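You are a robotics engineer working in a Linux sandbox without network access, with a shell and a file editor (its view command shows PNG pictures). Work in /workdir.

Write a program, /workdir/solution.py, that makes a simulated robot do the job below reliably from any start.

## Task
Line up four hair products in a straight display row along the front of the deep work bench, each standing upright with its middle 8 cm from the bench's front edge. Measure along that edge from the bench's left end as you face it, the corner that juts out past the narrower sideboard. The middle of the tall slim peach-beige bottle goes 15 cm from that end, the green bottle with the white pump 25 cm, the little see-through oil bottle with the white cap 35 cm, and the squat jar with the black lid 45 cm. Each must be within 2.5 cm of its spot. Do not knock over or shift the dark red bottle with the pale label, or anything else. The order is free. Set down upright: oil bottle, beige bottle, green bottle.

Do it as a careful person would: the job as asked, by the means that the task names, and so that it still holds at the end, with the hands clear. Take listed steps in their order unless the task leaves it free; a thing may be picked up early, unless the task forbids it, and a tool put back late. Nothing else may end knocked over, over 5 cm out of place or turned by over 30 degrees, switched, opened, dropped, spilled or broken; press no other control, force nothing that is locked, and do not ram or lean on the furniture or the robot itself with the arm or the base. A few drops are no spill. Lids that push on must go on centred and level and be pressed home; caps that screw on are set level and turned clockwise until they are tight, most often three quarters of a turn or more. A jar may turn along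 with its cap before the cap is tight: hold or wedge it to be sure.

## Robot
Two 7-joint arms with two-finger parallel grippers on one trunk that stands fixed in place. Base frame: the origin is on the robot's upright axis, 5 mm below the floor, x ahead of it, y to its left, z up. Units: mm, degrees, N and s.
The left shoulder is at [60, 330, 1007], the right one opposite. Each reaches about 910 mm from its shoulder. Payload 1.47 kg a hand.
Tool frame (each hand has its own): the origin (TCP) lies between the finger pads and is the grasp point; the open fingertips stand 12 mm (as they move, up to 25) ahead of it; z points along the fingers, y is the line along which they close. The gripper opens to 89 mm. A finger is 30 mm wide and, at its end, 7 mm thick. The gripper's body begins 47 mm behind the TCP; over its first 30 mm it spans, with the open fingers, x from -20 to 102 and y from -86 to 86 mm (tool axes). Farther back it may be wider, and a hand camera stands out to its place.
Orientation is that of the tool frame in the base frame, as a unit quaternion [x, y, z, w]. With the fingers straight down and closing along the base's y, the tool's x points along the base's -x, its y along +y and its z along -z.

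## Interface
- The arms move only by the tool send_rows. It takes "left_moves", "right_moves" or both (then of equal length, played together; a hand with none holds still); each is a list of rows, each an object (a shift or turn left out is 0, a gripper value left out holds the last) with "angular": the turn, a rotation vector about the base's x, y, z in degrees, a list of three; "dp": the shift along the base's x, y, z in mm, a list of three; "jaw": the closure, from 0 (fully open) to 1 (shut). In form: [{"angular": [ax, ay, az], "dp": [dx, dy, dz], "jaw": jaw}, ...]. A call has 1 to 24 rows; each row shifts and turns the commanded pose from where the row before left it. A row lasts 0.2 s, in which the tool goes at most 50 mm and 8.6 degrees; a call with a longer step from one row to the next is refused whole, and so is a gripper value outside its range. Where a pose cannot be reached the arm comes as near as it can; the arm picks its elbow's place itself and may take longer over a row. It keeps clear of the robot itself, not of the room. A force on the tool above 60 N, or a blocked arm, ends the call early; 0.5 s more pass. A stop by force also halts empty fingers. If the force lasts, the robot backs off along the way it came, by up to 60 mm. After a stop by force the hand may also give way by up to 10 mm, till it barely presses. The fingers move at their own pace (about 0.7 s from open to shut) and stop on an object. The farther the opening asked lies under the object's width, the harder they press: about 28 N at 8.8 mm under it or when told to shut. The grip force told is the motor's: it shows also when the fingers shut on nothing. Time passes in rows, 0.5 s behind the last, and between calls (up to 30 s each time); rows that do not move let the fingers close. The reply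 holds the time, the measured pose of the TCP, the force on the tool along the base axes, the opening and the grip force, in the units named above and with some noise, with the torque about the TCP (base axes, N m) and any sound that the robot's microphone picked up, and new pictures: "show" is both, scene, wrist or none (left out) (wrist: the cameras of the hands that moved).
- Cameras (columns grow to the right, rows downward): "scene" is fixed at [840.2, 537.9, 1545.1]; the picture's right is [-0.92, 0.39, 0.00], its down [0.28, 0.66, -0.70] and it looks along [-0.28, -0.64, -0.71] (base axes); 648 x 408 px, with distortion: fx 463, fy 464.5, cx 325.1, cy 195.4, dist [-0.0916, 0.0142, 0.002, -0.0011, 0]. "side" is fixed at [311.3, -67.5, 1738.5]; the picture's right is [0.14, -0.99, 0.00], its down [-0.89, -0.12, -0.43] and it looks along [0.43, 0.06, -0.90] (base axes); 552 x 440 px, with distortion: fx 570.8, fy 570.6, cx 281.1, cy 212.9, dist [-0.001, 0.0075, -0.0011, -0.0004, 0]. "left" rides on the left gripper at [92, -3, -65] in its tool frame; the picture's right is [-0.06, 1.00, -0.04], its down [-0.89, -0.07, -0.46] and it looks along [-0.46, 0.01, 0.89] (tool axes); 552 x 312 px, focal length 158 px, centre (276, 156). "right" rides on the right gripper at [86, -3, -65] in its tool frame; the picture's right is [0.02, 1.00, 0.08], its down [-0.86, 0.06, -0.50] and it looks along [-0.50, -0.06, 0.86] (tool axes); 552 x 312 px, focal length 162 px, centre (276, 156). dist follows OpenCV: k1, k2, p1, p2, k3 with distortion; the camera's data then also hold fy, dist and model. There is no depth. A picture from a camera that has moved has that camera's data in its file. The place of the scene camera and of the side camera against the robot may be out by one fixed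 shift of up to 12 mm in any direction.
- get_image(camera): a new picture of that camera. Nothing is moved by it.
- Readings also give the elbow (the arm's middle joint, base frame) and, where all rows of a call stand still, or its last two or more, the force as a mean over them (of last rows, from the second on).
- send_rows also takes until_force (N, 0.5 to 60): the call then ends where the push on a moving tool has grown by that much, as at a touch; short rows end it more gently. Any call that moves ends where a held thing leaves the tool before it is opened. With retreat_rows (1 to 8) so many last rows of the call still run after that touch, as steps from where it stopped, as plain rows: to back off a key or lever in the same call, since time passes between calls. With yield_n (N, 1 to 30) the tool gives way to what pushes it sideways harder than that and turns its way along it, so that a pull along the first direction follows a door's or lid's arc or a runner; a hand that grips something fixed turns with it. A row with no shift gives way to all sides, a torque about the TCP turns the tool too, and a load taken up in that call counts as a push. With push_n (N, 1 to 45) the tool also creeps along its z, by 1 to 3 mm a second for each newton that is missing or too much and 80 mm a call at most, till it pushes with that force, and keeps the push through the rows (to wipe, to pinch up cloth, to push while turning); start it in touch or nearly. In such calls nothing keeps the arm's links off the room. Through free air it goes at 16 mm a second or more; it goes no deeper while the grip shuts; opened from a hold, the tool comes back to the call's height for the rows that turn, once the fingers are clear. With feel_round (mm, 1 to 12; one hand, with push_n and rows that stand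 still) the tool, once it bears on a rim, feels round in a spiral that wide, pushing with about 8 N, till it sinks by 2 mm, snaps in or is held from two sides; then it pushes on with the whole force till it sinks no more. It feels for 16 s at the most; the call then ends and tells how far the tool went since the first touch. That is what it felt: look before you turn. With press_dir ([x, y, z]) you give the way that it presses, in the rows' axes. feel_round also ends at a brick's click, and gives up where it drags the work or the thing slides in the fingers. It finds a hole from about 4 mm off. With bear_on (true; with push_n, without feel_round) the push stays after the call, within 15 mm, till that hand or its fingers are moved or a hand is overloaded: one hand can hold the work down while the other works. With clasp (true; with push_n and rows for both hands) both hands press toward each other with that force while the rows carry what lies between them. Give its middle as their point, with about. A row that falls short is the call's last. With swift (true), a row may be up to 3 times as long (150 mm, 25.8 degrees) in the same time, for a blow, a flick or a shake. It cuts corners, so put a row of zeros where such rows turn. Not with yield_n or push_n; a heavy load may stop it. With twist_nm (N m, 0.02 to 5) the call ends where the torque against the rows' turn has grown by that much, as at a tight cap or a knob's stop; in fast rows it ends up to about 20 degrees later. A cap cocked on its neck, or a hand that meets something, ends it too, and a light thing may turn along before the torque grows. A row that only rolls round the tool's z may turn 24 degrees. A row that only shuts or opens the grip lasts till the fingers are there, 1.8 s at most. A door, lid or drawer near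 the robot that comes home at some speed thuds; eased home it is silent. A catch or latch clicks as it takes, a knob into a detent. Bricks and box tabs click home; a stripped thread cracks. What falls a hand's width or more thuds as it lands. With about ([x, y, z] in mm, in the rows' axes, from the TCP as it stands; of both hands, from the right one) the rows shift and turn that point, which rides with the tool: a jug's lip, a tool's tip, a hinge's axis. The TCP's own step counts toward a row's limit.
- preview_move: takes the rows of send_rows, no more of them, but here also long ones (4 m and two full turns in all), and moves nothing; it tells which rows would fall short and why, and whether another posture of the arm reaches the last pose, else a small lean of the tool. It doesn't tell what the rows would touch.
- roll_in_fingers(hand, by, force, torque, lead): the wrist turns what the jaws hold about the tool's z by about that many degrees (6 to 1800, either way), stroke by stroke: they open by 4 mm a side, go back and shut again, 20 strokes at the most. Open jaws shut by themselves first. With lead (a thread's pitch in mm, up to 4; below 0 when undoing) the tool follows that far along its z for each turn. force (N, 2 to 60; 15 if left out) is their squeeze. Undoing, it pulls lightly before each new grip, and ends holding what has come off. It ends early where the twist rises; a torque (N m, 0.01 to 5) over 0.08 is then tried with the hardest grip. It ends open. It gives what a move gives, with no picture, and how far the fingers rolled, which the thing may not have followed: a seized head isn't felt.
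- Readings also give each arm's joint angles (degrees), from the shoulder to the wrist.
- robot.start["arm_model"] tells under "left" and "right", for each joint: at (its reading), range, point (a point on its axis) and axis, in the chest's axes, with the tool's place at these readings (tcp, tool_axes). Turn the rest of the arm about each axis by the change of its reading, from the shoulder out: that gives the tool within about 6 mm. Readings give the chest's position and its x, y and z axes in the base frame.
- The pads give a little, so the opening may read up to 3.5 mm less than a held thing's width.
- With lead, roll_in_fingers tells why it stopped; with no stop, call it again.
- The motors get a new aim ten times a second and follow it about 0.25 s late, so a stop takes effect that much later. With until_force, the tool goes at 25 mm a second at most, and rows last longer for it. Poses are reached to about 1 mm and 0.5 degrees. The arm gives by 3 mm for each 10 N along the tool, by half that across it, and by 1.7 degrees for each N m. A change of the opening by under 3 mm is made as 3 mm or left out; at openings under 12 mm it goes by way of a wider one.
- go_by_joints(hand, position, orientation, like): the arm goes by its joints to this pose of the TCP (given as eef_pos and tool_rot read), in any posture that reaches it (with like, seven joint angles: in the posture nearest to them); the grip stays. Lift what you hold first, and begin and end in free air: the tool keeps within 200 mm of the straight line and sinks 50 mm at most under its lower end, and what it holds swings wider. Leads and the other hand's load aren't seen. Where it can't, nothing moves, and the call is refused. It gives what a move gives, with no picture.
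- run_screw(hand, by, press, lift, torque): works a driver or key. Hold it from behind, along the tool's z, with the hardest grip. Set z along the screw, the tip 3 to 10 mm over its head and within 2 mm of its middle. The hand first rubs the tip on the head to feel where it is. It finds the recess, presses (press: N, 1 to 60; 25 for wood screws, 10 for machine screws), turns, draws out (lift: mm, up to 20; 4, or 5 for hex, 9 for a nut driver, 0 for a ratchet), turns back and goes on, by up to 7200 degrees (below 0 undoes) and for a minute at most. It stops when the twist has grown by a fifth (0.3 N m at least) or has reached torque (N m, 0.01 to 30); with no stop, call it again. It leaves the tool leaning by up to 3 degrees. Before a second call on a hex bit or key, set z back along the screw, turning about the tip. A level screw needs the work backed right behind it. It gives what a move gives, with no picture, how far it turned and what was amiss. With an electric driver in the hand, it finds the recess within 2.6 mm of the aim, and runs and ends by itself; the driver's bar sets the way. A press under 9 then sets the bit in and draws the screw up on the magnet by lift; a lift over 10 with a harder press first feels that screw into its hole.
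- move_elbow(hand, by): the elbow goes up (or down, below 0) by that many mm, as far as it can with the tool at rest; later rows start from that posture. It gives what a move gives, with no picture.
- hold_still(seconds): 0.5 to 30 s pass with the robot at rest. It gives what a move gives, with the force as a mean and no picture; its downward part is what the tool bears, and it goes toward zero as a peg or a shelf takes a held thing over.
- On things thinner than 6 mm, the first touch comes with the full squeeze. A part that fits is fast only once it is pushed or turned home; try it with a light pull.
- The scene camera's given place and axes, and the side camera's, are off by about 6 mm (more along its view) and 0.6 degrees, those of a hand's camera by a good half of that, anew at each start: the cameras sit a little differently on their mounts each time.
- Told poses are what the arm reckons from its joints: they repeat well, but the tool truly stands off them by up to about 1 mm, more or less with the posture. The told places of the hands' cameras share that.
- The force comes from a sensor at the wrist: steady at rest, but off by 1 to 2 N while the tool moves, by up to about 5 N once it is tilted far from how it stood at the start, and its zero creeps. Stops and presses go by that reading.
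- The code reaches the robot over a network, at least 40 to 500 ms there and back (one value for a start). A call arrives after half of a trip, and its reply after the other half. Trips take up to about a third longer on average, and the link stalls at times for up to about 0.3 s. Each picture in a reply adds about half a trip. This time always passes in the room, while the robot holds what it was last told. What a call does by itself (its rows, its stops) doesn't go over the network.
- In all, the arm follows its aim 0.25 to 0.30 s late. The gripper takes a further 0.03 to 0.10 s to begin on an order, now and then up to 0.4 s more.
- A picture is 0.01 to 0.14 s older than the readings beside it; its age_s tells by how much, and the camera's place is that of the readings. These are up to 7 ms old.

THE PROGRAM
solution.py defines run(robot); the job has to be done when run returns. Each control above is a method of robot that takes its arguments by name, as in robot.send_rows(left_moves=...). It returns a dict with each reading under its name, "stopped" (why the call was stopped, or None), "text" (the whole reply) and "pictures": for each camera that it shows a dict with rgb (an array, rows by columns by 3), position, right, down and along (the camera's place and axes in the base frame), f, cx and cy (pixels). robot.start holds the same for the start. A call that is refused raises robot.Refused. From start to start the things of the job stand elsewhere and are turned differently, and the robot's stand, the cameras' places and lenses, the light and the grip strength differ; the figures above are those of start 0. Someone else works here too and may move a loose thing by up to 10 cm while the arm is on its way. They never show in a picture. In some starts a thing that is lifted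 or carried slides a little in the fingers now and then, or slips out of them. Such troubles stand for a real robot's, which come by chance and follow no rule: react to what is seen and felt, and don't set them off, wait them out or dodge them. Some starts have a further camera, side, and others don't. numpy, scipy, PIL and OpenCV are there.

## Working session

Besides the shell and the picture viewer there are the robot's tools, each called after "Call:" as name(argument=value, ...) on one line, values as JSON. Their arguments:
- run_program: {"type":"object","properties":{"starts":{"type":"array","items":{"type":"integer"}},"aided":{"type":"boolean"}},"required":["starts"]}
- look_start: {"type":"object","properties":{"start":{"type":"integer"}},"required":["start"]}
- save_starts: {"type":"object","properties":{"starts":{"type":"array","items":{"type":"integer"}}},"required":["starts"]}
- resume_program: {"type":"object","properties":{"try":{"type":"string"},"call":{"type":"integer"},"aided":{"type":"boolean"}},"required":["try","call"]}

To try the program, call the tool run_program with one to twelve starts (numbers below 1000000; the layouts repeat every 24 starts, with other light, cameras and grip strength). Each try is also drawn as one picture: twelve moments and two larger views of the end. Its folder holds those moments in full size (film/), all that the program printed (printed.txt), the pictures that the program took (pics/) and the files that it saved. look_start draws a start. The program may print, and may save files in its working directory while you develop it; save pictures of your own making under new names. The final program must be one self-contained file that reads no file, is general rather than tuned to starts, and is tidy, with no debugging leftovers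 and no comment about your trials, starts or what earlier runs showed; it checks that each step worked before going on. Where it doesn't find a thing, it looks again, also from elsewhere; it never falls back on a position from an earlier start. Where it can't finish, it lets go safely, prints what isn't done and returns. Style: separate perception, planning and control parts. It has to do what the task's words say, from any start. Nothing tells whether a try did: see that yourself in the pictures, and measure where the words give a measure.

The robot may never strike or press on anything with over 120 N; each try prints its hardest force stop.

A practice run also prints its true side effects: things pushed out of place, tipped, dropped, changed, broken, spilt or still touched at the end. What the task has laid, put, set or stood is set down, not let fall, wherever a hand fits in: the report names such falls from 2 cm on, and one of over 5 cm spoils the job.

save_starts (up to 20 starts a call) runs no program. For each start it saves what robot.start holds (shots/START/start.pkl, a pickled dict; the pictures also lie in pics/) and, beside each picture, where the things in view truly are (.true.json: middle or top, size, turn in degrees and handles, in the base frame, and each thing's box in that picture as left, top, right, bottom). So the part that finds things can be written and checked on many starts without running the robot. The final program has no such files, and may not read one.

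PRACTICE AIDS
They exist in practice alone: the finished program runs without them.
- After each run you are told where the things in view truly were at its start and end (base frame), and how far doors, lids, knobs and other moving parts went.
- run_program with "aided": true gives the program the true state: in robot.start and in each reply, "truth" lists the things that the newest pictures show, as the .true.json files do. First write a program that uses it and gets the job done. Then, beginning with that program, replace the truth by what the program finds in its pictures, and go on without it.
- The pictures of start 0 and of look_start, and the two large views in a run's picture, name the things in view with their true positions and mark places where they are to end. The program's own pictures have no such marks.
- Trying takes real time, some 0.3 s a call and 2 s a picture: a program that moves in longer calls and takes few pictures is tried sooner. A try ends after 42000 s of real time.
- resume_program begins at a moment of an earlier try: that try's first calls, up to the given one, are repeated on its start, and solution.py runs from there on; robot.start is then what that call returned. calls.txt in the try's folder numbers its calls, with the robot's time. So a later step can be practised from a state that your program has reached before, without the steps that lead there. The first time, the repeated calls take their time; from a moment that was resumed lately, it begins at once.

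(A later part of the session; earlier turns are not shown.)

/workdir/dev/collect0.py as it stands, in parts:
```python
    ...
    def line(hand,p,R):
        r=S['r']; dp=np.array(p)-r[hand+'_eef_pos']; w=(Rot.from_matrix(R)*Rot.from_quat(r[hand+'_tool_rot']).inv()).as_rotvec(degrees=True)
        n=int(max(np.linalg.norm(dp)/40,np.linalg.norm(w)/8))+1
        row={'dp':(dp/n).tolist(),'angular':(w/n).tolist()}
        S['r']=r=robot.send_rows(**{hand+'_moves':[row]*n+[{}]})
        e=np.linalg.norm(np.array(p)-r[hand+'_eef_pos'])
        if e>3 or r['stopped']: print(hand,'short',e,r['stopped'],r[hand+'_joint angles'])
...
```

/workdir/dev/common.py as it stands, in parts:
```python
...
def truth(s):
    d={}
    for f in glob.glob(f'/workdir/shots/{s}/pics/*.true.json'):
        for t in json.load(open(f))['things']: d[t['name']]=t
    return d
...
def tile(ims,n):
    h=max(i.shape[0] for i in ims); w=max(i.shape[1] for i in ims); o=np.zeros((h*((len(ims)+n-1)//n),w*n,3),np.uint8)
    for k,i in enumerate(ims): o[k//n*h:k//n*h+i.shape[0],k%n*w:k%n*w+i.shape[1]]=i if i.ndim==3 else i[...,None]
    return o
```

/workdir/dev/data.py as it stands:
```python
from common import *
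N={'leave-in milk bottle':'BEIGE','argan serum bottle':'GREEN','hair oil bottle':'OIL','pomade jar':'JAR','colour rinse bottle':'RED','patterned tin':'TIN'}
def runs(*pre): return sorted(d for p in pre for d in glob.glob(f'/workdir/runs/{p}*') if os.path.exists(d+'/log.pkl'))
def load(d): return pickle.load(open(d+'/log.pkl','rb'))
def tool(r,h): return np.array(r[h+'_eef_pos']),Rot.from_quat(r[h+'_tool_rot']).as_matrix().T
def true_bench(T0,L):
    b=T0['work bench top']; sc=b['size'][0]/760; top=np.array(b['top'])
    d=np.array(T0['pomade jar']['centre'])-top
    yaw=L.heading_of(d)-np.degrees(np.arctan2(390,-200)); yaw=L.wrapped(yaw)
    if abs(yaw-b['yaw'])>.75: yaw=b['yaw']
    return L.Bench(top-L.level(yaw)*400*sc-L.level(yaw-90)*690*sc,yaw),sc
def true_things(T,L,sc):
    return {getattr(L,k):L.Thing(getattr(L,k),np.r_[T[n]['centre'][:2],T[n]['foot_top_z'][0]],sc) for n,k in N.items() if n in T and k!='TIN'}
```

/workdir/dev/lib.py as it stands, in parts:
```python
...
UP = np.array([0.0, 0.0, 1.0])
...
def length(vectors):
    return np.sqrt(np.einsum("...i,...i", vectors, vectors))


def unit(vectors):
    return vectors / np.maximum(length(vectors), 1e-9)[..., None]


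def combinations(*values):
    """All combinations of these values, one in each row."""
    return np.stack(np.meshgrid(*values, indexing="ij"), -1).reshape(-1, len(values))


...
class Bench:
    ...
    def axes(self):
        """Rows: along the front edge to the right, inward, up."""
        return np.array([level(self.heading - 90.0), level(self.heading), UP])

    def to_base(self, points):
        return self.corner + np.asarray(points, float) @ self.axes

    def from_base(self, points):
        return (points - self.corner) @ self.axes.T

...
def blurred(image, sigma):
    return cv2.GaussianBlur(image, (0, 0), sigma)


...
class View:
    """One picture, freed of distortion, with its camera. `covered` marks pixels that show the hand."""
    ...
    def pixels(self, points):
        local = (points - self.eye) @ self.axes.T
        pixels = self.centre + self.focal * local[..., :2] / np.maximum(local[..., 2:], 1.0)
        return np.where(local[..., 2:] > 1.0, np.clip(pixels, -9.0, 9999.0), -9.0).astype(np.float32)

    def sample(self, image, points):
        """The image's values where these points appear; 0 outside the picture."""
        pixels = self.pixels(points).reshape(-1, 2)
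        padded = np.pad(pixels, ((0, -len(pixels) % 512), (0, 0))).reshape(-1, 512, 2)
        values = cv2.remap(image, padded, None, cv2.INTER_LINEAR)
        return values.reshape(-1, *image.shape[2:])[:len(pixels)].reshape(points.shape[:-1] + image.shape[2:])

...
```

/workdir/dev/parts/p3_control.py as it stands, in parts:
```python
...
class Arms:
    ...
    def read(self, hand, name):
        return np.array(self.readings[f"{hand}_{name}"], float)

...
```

Call:
save_starts(starts=[200,201,202,203,204,205,206,207,208,209,210,211,212,213,214,215,216,217,218,219])

```text
shots/200: start.pkl, pics/000_scene.true.json, pics/000_right.true.json, pics/000_left.true.json, pics/000_side.true.json
shots/201: start.pkl, pics/000_scene.true.json, pics/000_right.true.json, pics/000_left.true.json, pics/000_side.true.json
shots/202: start.pkl, pics/000_scene.true.json, pics/000_right.true.json, pics/000_left.true.json, pics/000_side.true.json
shots/203: start.pkl, pics/000_scene.true.json, pics/000_right.true.json, pics/000_left.true.json, pics/000_side.true.json
shots/204: start.pkl, pics/000_scene.true.json, pics/000_right.true.json, pics/000_left.true.json, pics/000_side.true.json
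shots/205: start.pkl, pics/000_scene.true.json, pics/000_right.true.json, pics/000_left.true.json, pics/000_side.true.json
shots/206: start.pkl, pics/000_scene.true.json, pics/000_right.true.json, pics/000_left.true.json, pics/000_side.true.json
shots/207: start.pkl, pics/000_scene.true.json, pics/000_right.true.json, pics/000_left.true.json, pics/000_side.true.json
shots/208: start.pkl, pics/000_scene.true.json, pics/000_right.true.json, pics/000_left.true.json, pics/000_side.true.json
shots/209: start.pkl, pics/000_scene.true.json, pics/000_right.true.json, pics/000_left.true.json, pics/000_side.true.json
shots/210: start.pkl, pics/000_scene.true.json, pics/000_right.true.json, pics/000_left.true.json, pics/000_side.true.json
shots/211: start.pkl, pics/000_scene.true.json, pics/000_right.true.json, pics/000_left.true.json, pics/000_side.true.json
shots/212: start.pkl, pics/000_scene.true.json, pics/000_right.true.json, pics/000_left.true.json, pics/000_side.true.json
shots/213: start.pkl, pics/000_scene.true.json, pics/000_right.true.json, pics/000_left.true.json, pics/000_side.true.json
shots/214: start.pkl, pics/000_scene.true.json, pics/000_right.true.json, pics/000_left.true.json, pics/000_side.true.json
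shots/215: start.pkl, pics/000_scene.true.json, pics/000_right.true.json, pics/000_left.true.json, pics/000_side.true.json
shots/216: start.pkl, pics/000_scene.true.json, pics/000_right.true.json, pics/000_left.true.json, pics/000_side.true.json
shots/217: start.pkl, pics/000_scene.true.json, pics/000_right.true.json, pics/000_left.true.json, pics/000_side.true.json
shots/218: start.pkl, pics/000_scene.true.json, pics/000_right.true.json, pics/000_left.true.json, pics/000_side.true.json
shots/219: start.pkl, pics/000_scene.true.json, pics/000_right.true.json, pics/000_left.true.json, pics/000_side.true.json
```

Call:
save_starts(starts=[50220,50221,50222,50223,50224,50225,50226,50227,50228,50229,50230,50231,50232,50233,50234,50235,50236,50237,50238,50239])

```text
shots/50220: start.pkl, pics/000_scene.true.json, pics/000_right.true.json, pics/000_left.true.json, pics/000_side.true.json
shots/50221: start.pkl, pics/000_scene.true.json, pics/000_right.true.json, pics/000_left.true.json, pics/000_side.true.json
shots/50222: start.pkl, pics/000_scene.true.json, pics/000_right.true.json, pics/000_left.true.json, pics/000_side.true.json
shots/50223: start.pkl, pics/000_scene.true.json, pics/000_right.true.json, pics/000_left.true.json, pics/000_side.true.json
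shots/50224: start.pkl, pics/000_scene.true.json, pics/000_right.true.json, pics/000_left.true.json, pics/000_side.true.json
shots/50225: start.pkl, pics/000_scene.true.json, pics/000_right.true.json, pics/000_left.true.json, pics/000_side.true.json
shots/50226: start.pkl, pics/000_scene.true.json, pics/000_right.true.json, pics/000_left.true.json, pics/000_side.true.json
shots/50227: start.pkl, pics/000_scene.true.json, pics/000_right.true.json, pics/000_left.true.json, pics/000_side.true.json
shots/50228: start.pkl, pics/000_scene.true.json, pics/000_right.true.json, pics/000_left.true.json, pics/000_side.true.json
shots/50229: start.pkl, pics/000_scene.true.json, pics/000_right.true.json, pics/000_left.true.json, pics/000_side.true.json
shots/50230: start.pkl, pics/000_scene.true.json, pics/000_right.true.json, pics/000_left.true.json, pics/000_side.true.json
shots/50231: start.pkl, pics/000_scene.true.json, pics/000_right.true.json, pics/000_left.true.json, pics/000_side.true.json
shots/50232: start.pkl, pics/000_scene.true.json, pics/000_right.true.json, pics/000_left.true.json, pics/000_side.true.json
shots/50233: start.pkl, pics/000_scene.true.json, pics/000_right.true.json, pics/000_left.true.json, pics/000_side.true.json
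shots/50234: start.pkl, pics/000_scene.true.json, pics/000_right.true.json, pics/000_left.true.json, pics/000_side.true.json
shots/50235: start.pkl, pics/000_scene.true.json, pics/000_right.true.json, pics/000_left.true.json, pics/000_side.true.json
shots/50236: start.pkl, pics/000_scene.true.json, pics/000_right.true.json, pics/000_left.true.json, pics/000_side.true.json
shots/50237: start.pkl, pics/000_scene.true.json, pics/000_right.true.json, pics/000_left.true.json, pics/000_side.true.json
shots/50238: start.pkl, pics/000_scene.true.json, pics/000_right.true.json, pics/000_left.true.json, pics/000_side.true.json
shots/50239: start.pkl, pics/000_scene.true.json, pics/000_right.true.json, pics/000_left.true.json, pics/000_side.true.json
```

```bash
cd /workdir/dev; cat > t4.py <<'E'
from data import *
import lib as L, collections
C=collections.Counter(); sc_=collections.Counter()
for s in sorted(map(int,os.listdir('../shots'))):
    T=truth(s); b,sc=true_bench(T,L); C.update(list(T)); sc_[round(sc,2)]+=1
    if 'patterned tin' in T: t=T['patterned tin']; print(s,s%24,b.from_base(np.array(t['centre'])),t['size'])
print(C,sc_)
E
python t4.py
```

```text
12 12 [724.   71.6  72. ] [107.0, 107.0, 144.0]
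13 13 [773.5 125.3  68. ] [116.0, 116.0, 135.0]
19 19 [754.5  91.7  73. ] [111.0, 111.0, 146.0]
33 9 [765.4  79.8  72. ] [107.0, 107.0, 144.0]
36 12 [724.1  72.5  72. ] [107.0, 107.0, 144.0]
204 12 [724.   71.6  72. ] [107.0, 107.0, 144.0]
205 13 [773.5 125.3  68. ] [116.0, 116.0, 135.0]
217 1 [837. 118.  68.] [110.0, 110.0, 137.0]
50220 12 [724.   71.6  72. ] [107.0, 107.0, 144.0]
50221 13 [773.5 125.3  68. ] [116.0, 116.0, 135.0]
Counter({'pomade jar': 80, 'work bench top': 80, 'hair oil bottle': 80, 'leave-in milk bottle': 80, 'argan serum bottle': 80, 'colour rinse bottle': 80, 'colour rinse bottle cap': 80, 'leave-in milk bottle cap': 66, 'hair oil bottle cap': 51, 'argan serum pump': 49, 'pomade jar lid': 27, 'left nape hair section': 12, 'left back hair section': 11, 'left crown hair section': 10, 'patterned tin': 10, 'centre crown hair section': 9, 'small hair roller': 7, 'medium hair roller': 6, 'large hair roller': 4, 'rat-tail comb': 4, 'right nape hair section': 4, 'left side hair section': 1}) Counter({1.0: 65, 0.98: 15})
```

```bash
cd /workdir/dev/parts; cat > p1b_shape.py <<'E'
@cache
def surface_marks(kind):
    """Spots on a kind's surface as (height, radius, side, upward part of the normal, weight), and which
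    colours each may have. Side is 0 facing the camera, 1 or -1 on the outline and 2 at the back."""
    marks, colours = [], []
    for (low, wide, words), (high, narrow, _) in itertools.pairwise(kind.profile):
        slant = np.hypot(high - low, wide - narrow)
        count = int(np.ceil(slant / 24.0)) if words else 0
        for share, side in itertools.product((np.arange(count) + 0.5) / max(count, 1), (-0.5, 0.0, 0.5)):
            marks.append((low + share * (high - low), wide + share * (narrow - wide), side,
                          (wide - narrow) / slant, np.sqrt(slant) / count / 3.0))
            colours.append(words)
    top, radius, words = kind.profile[-1]
    for side in (-1.0, 0.0, 1.0, 2.0):
        marks.append((top, 0.5 * radius, side, 1.0, np.sqrt(2.0 * radius) / 4.0))
        colours.append(words)
    return np.array(marks), np.array([[name in words.split() for name in COLOURS] for words in colours], np.float32)


@cache
def outline_marks(kind):
    """Spots on a kind's edges as (height, radius, side, 1 on a rim or 0 on a flank, weight)."""
    marks = []
    for radius, stretch in itertools.groupby(kind.profile, key=lambda row: row[1]):
        low, *_, high = 2 * [row[0] for row in stretch]
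        if high > low:
            count = int(np.ceil((high - low) / 16.0))
            heights = low + (high - low) * (np.arange(count) + 0.5) / count
            rim = (0.17, 0.5, 0.83, 1.17, 1.5, 1.83) if high == kind.height else (1.12, 1.36)
            for sign in (-1.0, 1.0):
                marks += [(height, radius, sign, 0.0, (high - low) / count) for height in heights]
                marks += [(low, radius, sign * side, 1.0, 0.35 * radius) for side in (0.17, 0.5, 0.83)]
                marks += [(high, radius, sign * side, 1.0, 0.5 * radius) for side in rim]
    return np.array(marks)


def lay_marks(marks, eye, feet, axes, scale):
    """Where the marks lie on things with these feet and axes: the points, the ways out from the axis,
    and how much of the rim a step of side covers there (1 when seen from afar)."""
    height, radius, side = scale * marks[:, 0], scale * marks[:, 1], marks[:, 2]
    toward = eye - feet - ((eye - feet) * axes).sum(-1, keepdims=True) * axes + 1e-6
    front = np.arccos(np.minimum(radius / length(toward)[:, None], 1.0))
    angle = np.sign(side) * (np.minimum(abs(side), 1.0) * front + np.maximum(abs(side) - 1.0, 0.0) * (np.pi - front))
    outward = (np.cos(angle)[..., None] * unit(toward)[:, None]
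               + np.sin(angle)[..., None] * np.cross(axes, unit(toward))[:, None])
    points = feet[:, None] + height[:, None] * axes[:, None] + radius[:, None] * outward
    return points, outward, np.where(abs(side) <= 1.0, front, np.pi - front) / (np.pi / 2.0)


E
cd ..; cat parts/p0_model.py parts/p1a_view.py parts/p1b_shape.py > lib.py; echo 'COLOURS=["x"]' >> lib.py
cat > t_col.py <<'E'
from data import *
import lib as L
from lib import *
def white_of(rgbs):
    px=np.concatenate([cv2.blur(np.float32(r)/255,(3,3))[::2,::2].reshape(-1,3) for r in rgbs])
    px=px[(px.max(1)<0.97)&(px.min(1)>0.7*px.max(1))]
    px=px[px.sum(1)>np.percentile(px.sum(1),88)]
    return np.median(px/px.mean(1,keepdims=True),0)*np.median(px.mean(1))
S={}
for d in runs('009','010'):
    P,C=load(d); b,sc=true_bench(P[0][4],L)
    W={c:white_of([p['rgb'] for tag,cc,r,p,T in P if cc==c and tag in('start','rest')]) for c in {x[1] for x in P}}
    print(d[-8:],{c:(w*255).round() for c,w in sorted(W.items())})
    for tag,c,r,p,T in P:
        if tag.split()[0] not in('survey','near','over','at','left'): continue
        v=View(p); im=blurred(v.rgb,.7)/W[c]
        def add(k,pts):
            x=v.sample(im,pts); ok=v.sample(v.clear,pts)>.99; px=v.pixels(pts); ok&=(px[...,1]<185)|((abs(px[...,0]-276)<35)&(px[...,1]<240)); S.setdefault(k,[]).append(x[ok])
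        for k,t in true_things(T,L,sc).items():
            if abs(t.foot[2]-b.corner[2])>3: continue
            m,_=surface_marks(k); pts,o,_=lay_marks(m,v.eye,t.foot[None],UP[None],sc); pts=pts[0]
            n=o[0]*np.sqrt(1-m[:,3:4]**2)+m[:,3:4]*UP; f=(n*unit(v.eye-pts)).sum(1)>.35
            seg=np.searchsorted([x[0] for x in k.profile],m[:,0],'right')-1
            for s in set(seg): add(f'{k.name[:5]}{k.profile[s][0]}',pts[(seg==s)&f])
        if tag in('survey',) or tag.startswith('near'):
            add('wood',b.to_base(combinations(np.arange(20,900,40),[15,40],[0]))); add('out',b.to_base(combinations(np.arange(20,900,40),[-15,-40],[0])))
S={k:np.concatenate(x) for k,x in S.items()}; pickle.dump(S,open('col.pkl','wb'))
ims=[]
for k,x in S.items():
    l=np.log(x+.02); a,bb,y=l[:,0]-l[:,1],l[:,1]-l[:,2],x.max(1)
    im=np.full((400,220,3),255,np.uint8)
    for g in np.arange(-.5,1.6,.25): cv2.line(im,(int(60+g*100),0),(int(60+g*100),400),(200,200,200) if g else (0,0,0))
    for g in np.arange(-.75,1.,.25): cv2.line(im,(0,int(110-g*100)),(220,int(110-g*100)),(200,200,200) if g else (0,0,0))
    for g in np.arange(0,1.3,.25): cv2.line(im,(0,int(395-g*140)),(220,int(395-g*140)),(200,220,200) if g else (0,0,0))
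    for i in np.random.permutation(len(x))[:1500]:
        cv2.circle(im,(int(60+a[i]*100),int(110-bb[i]*100)),0,(200,0,0)); cv2.circle(im,(int(60+a[i]*100),int(395-y[i]*140)),0,(0,0,200))
    cv2.putText(im,k,(70,16),0,.6,(0,0,0),2); ims.append(im)
cv2.imwrite('g.png',tile(ims,8))
E
python t_col.py
```

```text
start107 {'left': array([181., 189., 176.], dtype=float32), 'right': array([184., 182., 173.], dtype=float32), 'scene': array([199., 184., 184.], dtype=float32), 'side': array([204., 204., 202.], dtype=float32)}Traceback (most recent call last):
  File "/workdir/dev/t_col.py", line 24, in <module>
    for s in set(seg): add(f'{k.name[:5]}{k.profile[s][0]}',pts[(seg==s)&f])
                       ~~~^^^^^^^^^^^^^^^^^^^^^^^^^^^^^^^^^^^^^^^^^^^^^^^^^^
  File "/workdir/dev/t_col.py", line 18, in add
    x=v.sample(im,pts); ok=v.sample(v.clear,pts)>.99; px=v.pixels(pts); ok&=(px[...,1]<185)|((abs(px[...,0]-276)<35)&(px[...,1]<240)); S.setdefault(k,[]).append(x[ok])
  File "/workdir/dev/lib.py", line 247, in sample
    values = cv2.remap(image, padded, None, cv2.INTER_LINEAR)
cv2.error: OpenCV(4.12.0) /io/opencv/modules/imgproc/src/imgwarp.cpp:1703: error: (-215:Assertion failed) !_map1.empty() in function 'remap'
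```

View /workdir/dev/g.png

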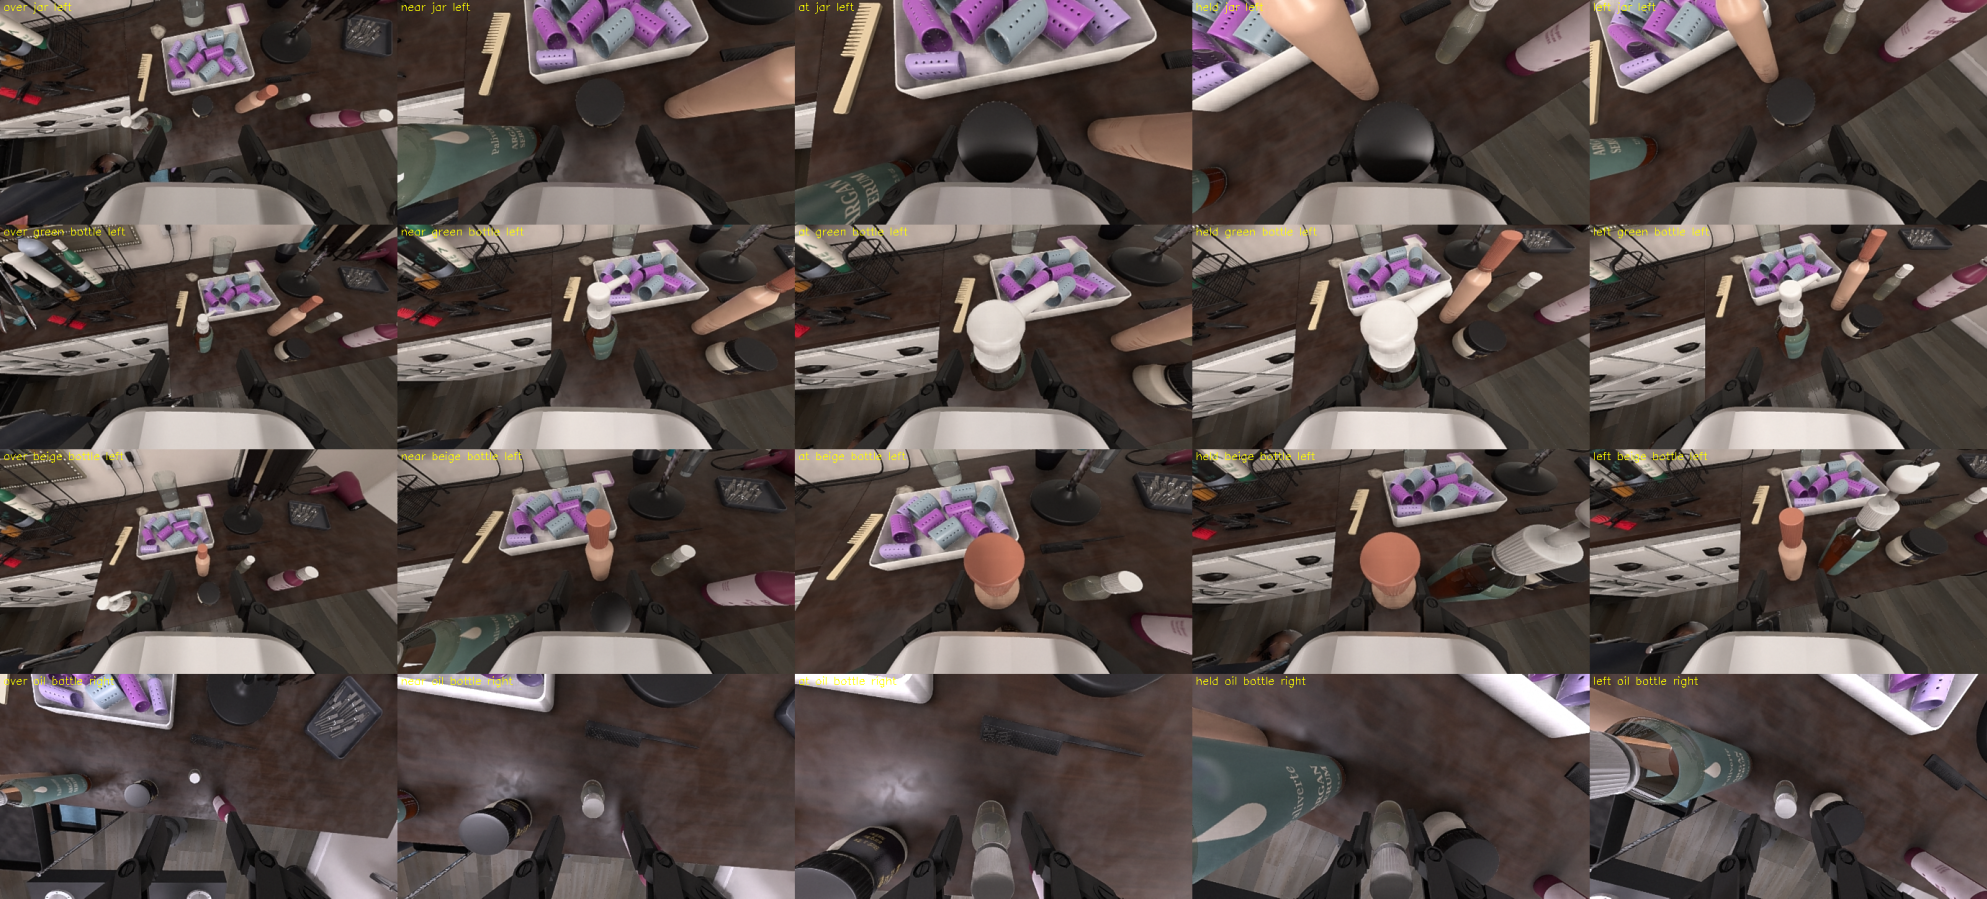

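```bash
cd /workdir/dev; sed -i 's/(0, -len(pixels) % 512)/(0, 512 - len(pixels) % 512)/' parts/p1a_view.py lib.py; rm g.png; python t_col.py | sed 's/array//g; s/, dtype=float32//g'
```

```text
start107 {'left': ([181., 189., 176.]), 'right': ([184., 182., 173.]), 'scene': ([199., 184., 184.]), 'side': ([204., 204., 202.])}
_start96 {'left': ([201., 208., 199.]), 'right': ([178., 186., 197.]), 'scene': ([214., 215., 214.]), 'side': ([175., 162., 157.])}
_start97 {'left': ([168., 165., 180.]), 'right': ([208., 194., 189.]), 'scene': ([166., 163., 166.]), 'side': ([165., 164., 163.])}
start100 {'left': ([195., 186., 182.]), 'right': ([215., 204., 213.]), 'scene': ([210., 201., 192.]), 'side': ([187., 186., 173.])}
start101 {'left': ([197., 198., 186.]), 'right': ([203., 212., 203.]), 'scene': ([196., 184., 185.]), 'side': ([172., 167., 162.])}
start102 {'left': ([189., 176., 168.]), 'right': ([201., 183., 180.]), 'scene': ([183., 169., 171.]), 'side': ([165., 167., 162.])}
start103 {'left': ([207., 201., 202.]), 'right': ([204., 212., 203.]), 'scene': ([200., 196., 192.]), 'side': ([203., 176., 178.])}
start104 {'left': ([196., 190., 192.]), 'right': ([203., 198., 190.]), 'scene': ([193., 184., 186.]), 'side': ([157., 158., 154.])}
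start105 {'left': ([198., 179., 175.]), 'right': ([191., 177., 177.]), 'scene': ([206., 193., 190.]), 'side': ([165., 157., 168.])}
start106 {'left': ([200., 216., 195.]), 'right': ([183., 182., 189.]), 'scene': ([202., 191., 190.]), 'side': ([196., 203., 190.])}
start108 {'left': ([218., 208., 209.]), 'right': ([234., 212., 214.]), 'scene': ([203., 195., 186.]), 'side': ([228., 217., 199.])}
start109 {'left': ([216., 201., 206.]), 'right': ([241., 233., 225.]), 'scene': ([205., 203., 210.]), 'side': ([214., 209., 196.])}
_start98 {'left': ([222., 206., 184.]), 'right': ([212., 201., 194.]), 'scene': ([217., 215., 189.]), 'side': ([242., 241., 238.])}
_start99 {'left': ([172., 182., 172.]), 'right': ([182., 181., 171.]), 'scene': ([165., 177., 175.]), 'side': ([184., 189., 168.])}
```

View /workdir/dev/g.png

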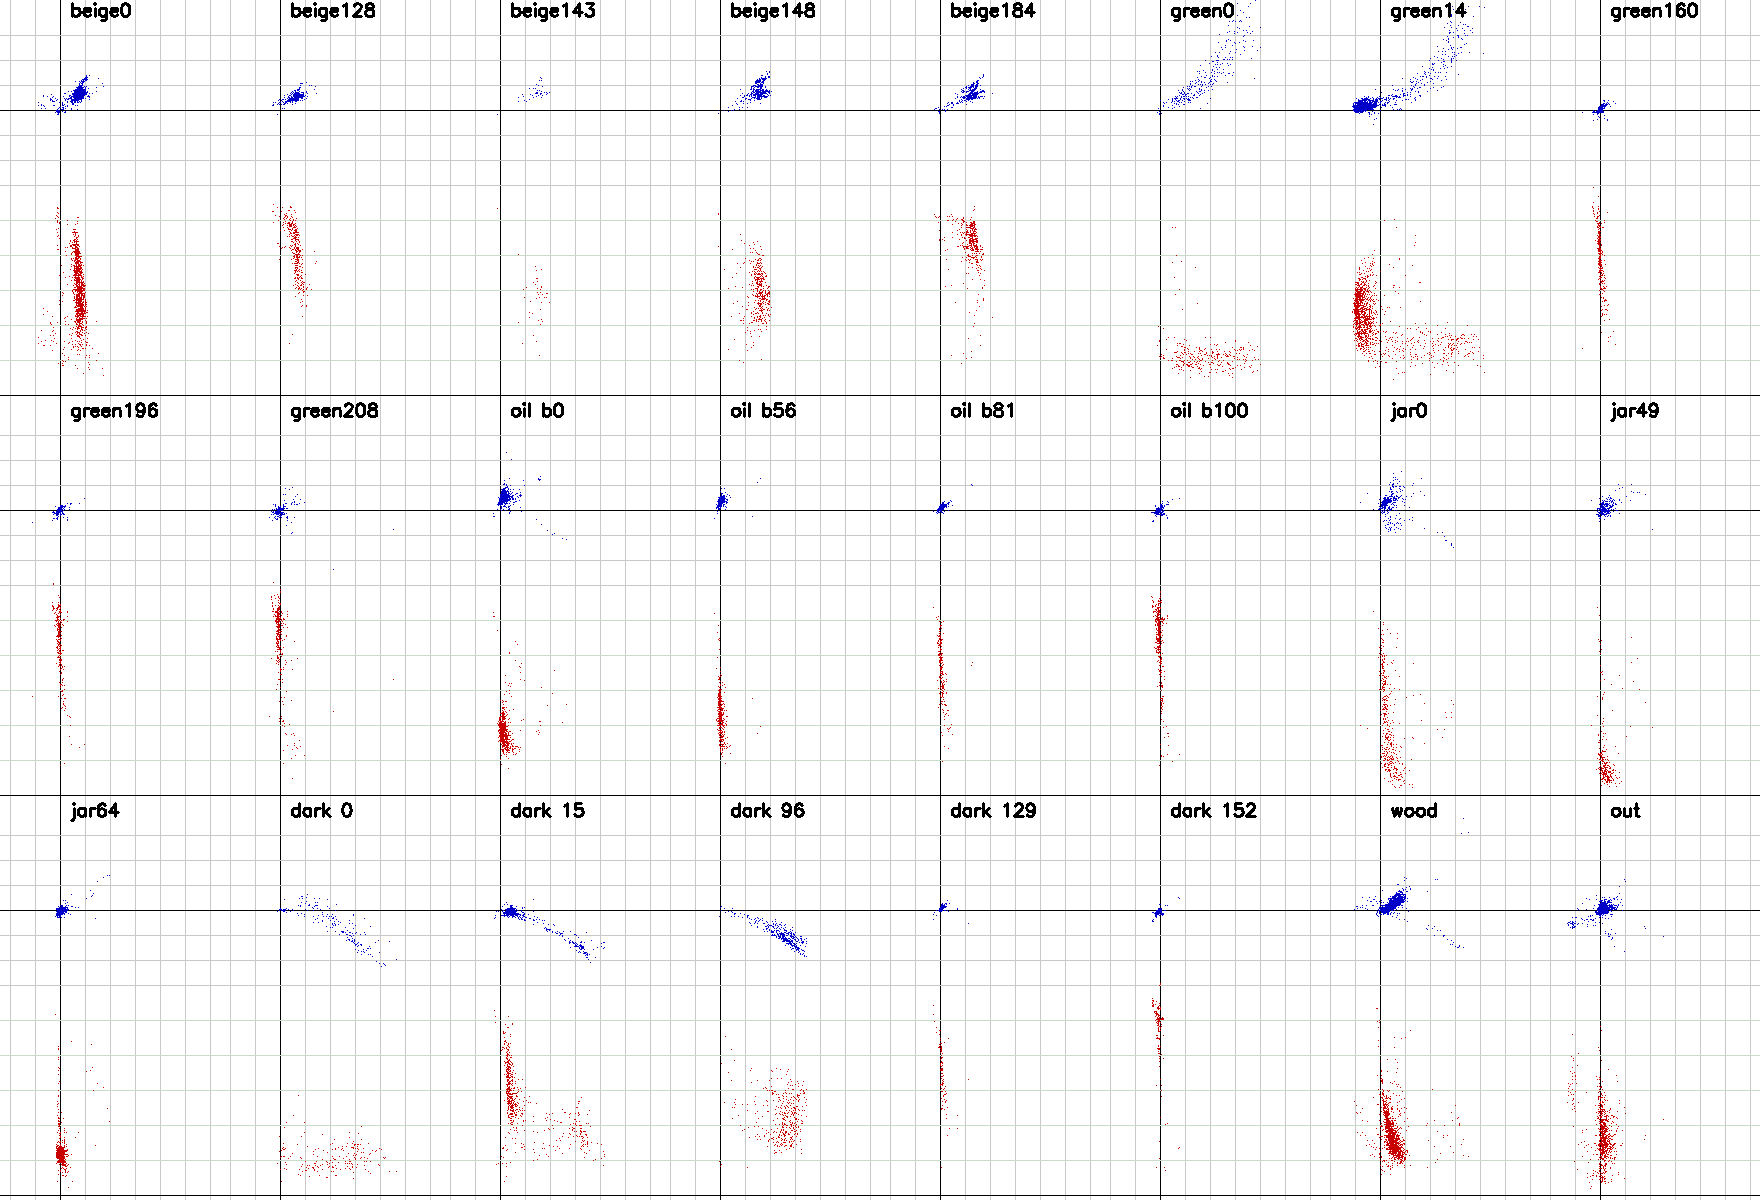

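```bash
cd /workdir/dev; cat > t5.py <<'E'
exec(open('t_col.py').read().split('S={}')[0])
ims=[]
for d in runs('009','010'):
    P,C=load(d)
    W={c:white_of([p['rgb'] for tag,cc,r,p,T in P if cc==c and tag in('start','rest')]) for c in {x[1] for x in P}}
    tag,c,r,p,T=[x for x in P if x[0]=='survey'][len(ims)//2%4]
    im=blurred(View(p).rgb,1.0)/W[c]; l=np.log(im+.02); a=l[...,0]-l[...,1]
    lin=im**2.2; 
    ims+=[np.uint8(np.clip(im[...,::-1]*230,0,255)),cv2.applyColorMap(np.uint8(np.clip((im[...,0]-im[...,1])*2500+30,0,255)),cv2.COLORMAP_JET)]
cv2.imwrite('g.png',cv2.resize(tile(ims,4),None,fx=.85,fy=.85,interpolation=cv2.INTER_AREA))
E
python t5.py
```

```text
(no output)
```

View /workdir/dev/g.png

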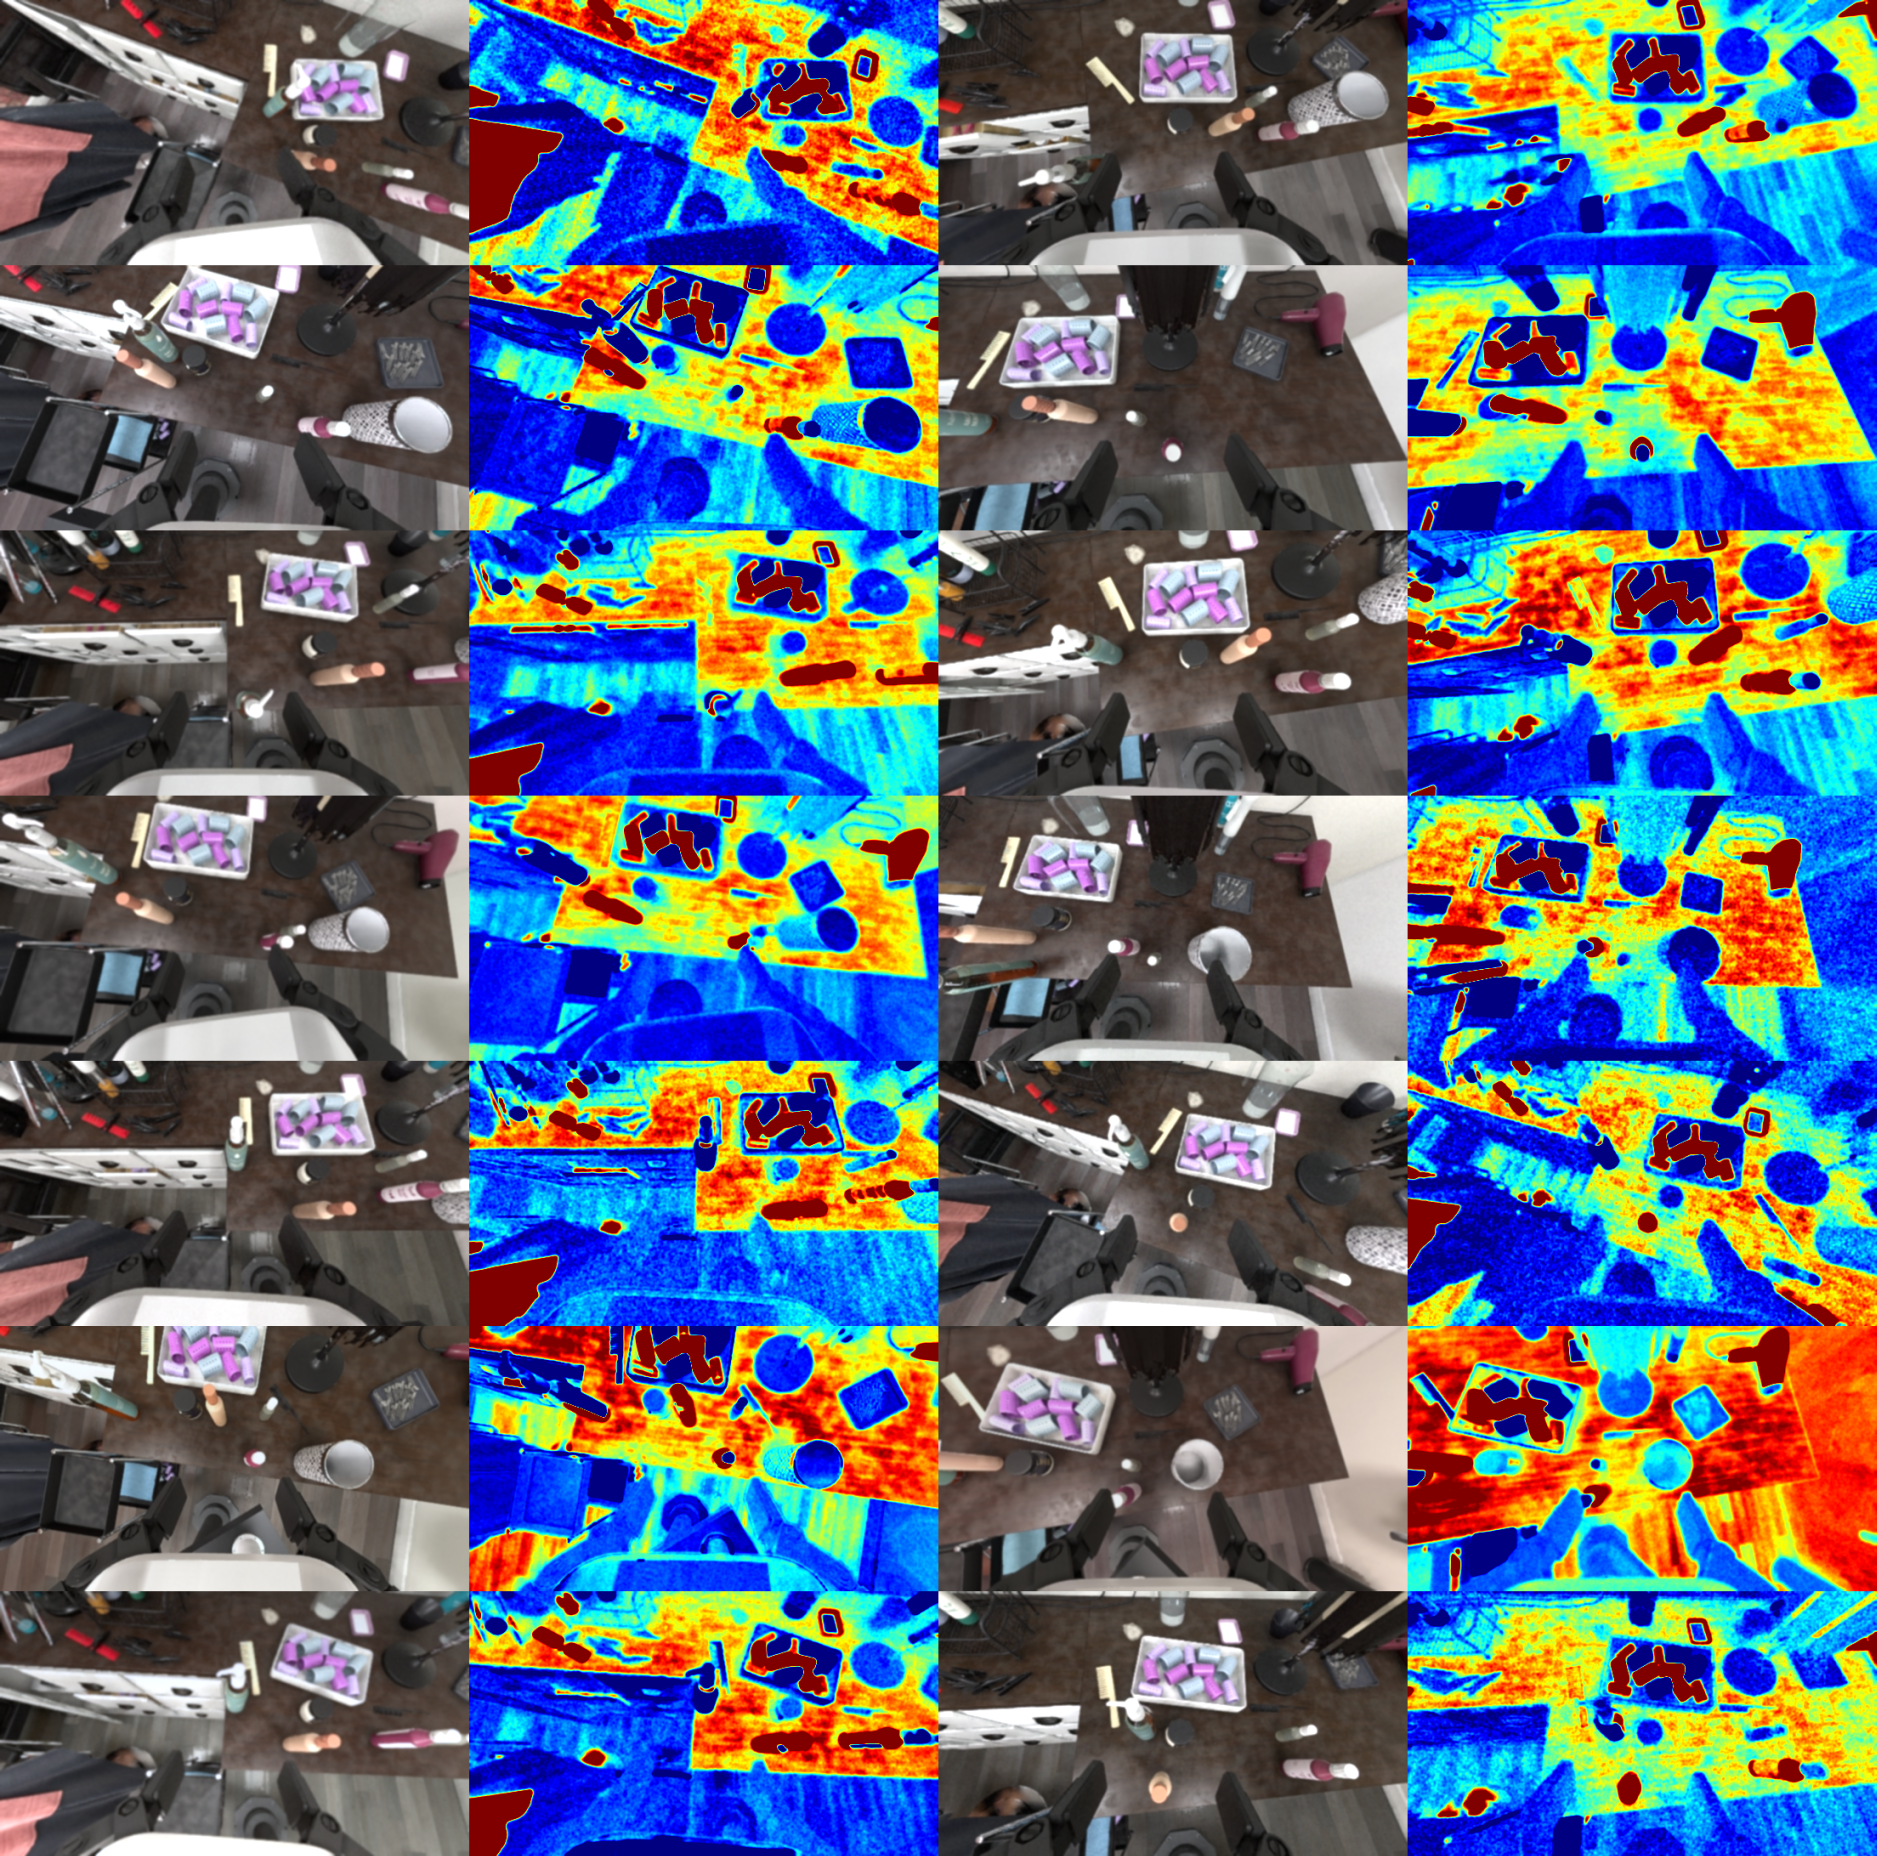

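```bash
cd /workdir/dev; cat > t5.py <<'E'
from data import *
from lib import *
def white_of(rgbs):
    px=np.concatenate([cv2.blur(np.float32(r)/255,(3,3))[::2,::2].reshape(-1,3) for r in rgbs])
    px=px[px.min(1)>0.72*px.max(1)]; y=px.mean(1); top=np.percentile(y,94)
    px=px[(y>.6*top)&(y<min(top,.8))]
    return np.median(px/px.mean(1,keepdims=True),0)*top
for d in runs('009','010')[::2]+runs('010_start109'):
    P,C=load(d)
    for h in('right',):
        o=''
        for tag,c,r,p,T in P:
            if c==h and tag.split()[0] in('start','rest','survey','over','near','end'):
                w=white_of([p['rgb']]); o+=f' {tag[:2]}{np.log(w[0]/w[1])*100:.0f},{np.log(w[1]/w[2])*100:.0f},{w.mean()*100:.0f}'
        print(d[-3:],o)
E
python t5.py
```

```text
107  st2,6,69 re2,7,80 su2,6,83 su2,7,86 su1,7,71 su1,9,77 ov1,6,82 ne2,5,76 ov2,8,82 ne4,7,67 ov3,7,67 ne3,4,66 ov2,7,86 ne1,7,84 en2,7,92
t97  st8,3,79 re9,4,81 su7,0,80 su9,2,78 ov7,1,93 ne7,1,90 ov7,1,90 ne7,-0,88 ov9,1,79 ne10,1,73 ov7,2,97 ne6,1,93 en9,4,78
101  st-4,5,85 re-3,10,81 su-3,4,75 su-2,6,79 ov-3,4,87 ne-3,4,77 ov-2,4,83 ne-3,3,85 ov-2,5,71 ne-4,3,80 en-3,10,81
103  st-3,5,82 re-3,8,81 su-3,5,80 su-2,8,71 ov-2,4,95 ne-3,4,80 ov-2,6,76 ne-2,5,71 en-3,8,79
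105  st8,1,70 re11,3,74 su9,0,82 su10,3,70 ov8,-1,82 ne8,-1,80 ov7,1,84 ne8,-1,89 ov10,1,68 ne12,1,65 en11,3,75
108  st11,0,95 re12,1,88 su11,1,91 su12,0,91 su12,3,88 su11,3,76 ov11,0,92 ne11,0,90 ov11,-0,85 ne11,0,93 ov12,3,83 ne13,-0,80 ov12,2,83 ne13,0,84 en11,2,97
t98  st6,4,91 re6,7,81 su6,5,91 su6,4,85 su6,7,80 ov6,4,90 ne5,3,85 ov5,4,89 ne6,3,95 ov6,8,64 ne7,8,59 en6,7,83
109  st8,5,96 re8,6,95 su8,6,98 su8,5,89 su10,7,88 su11,8,85 ov8,6,89 ne9,5,99 ov10,7,89 ne9,5,77 ov10,8,89 ne11,7,75 ov10,7,99 ne11,7,99 en8,6,93
```

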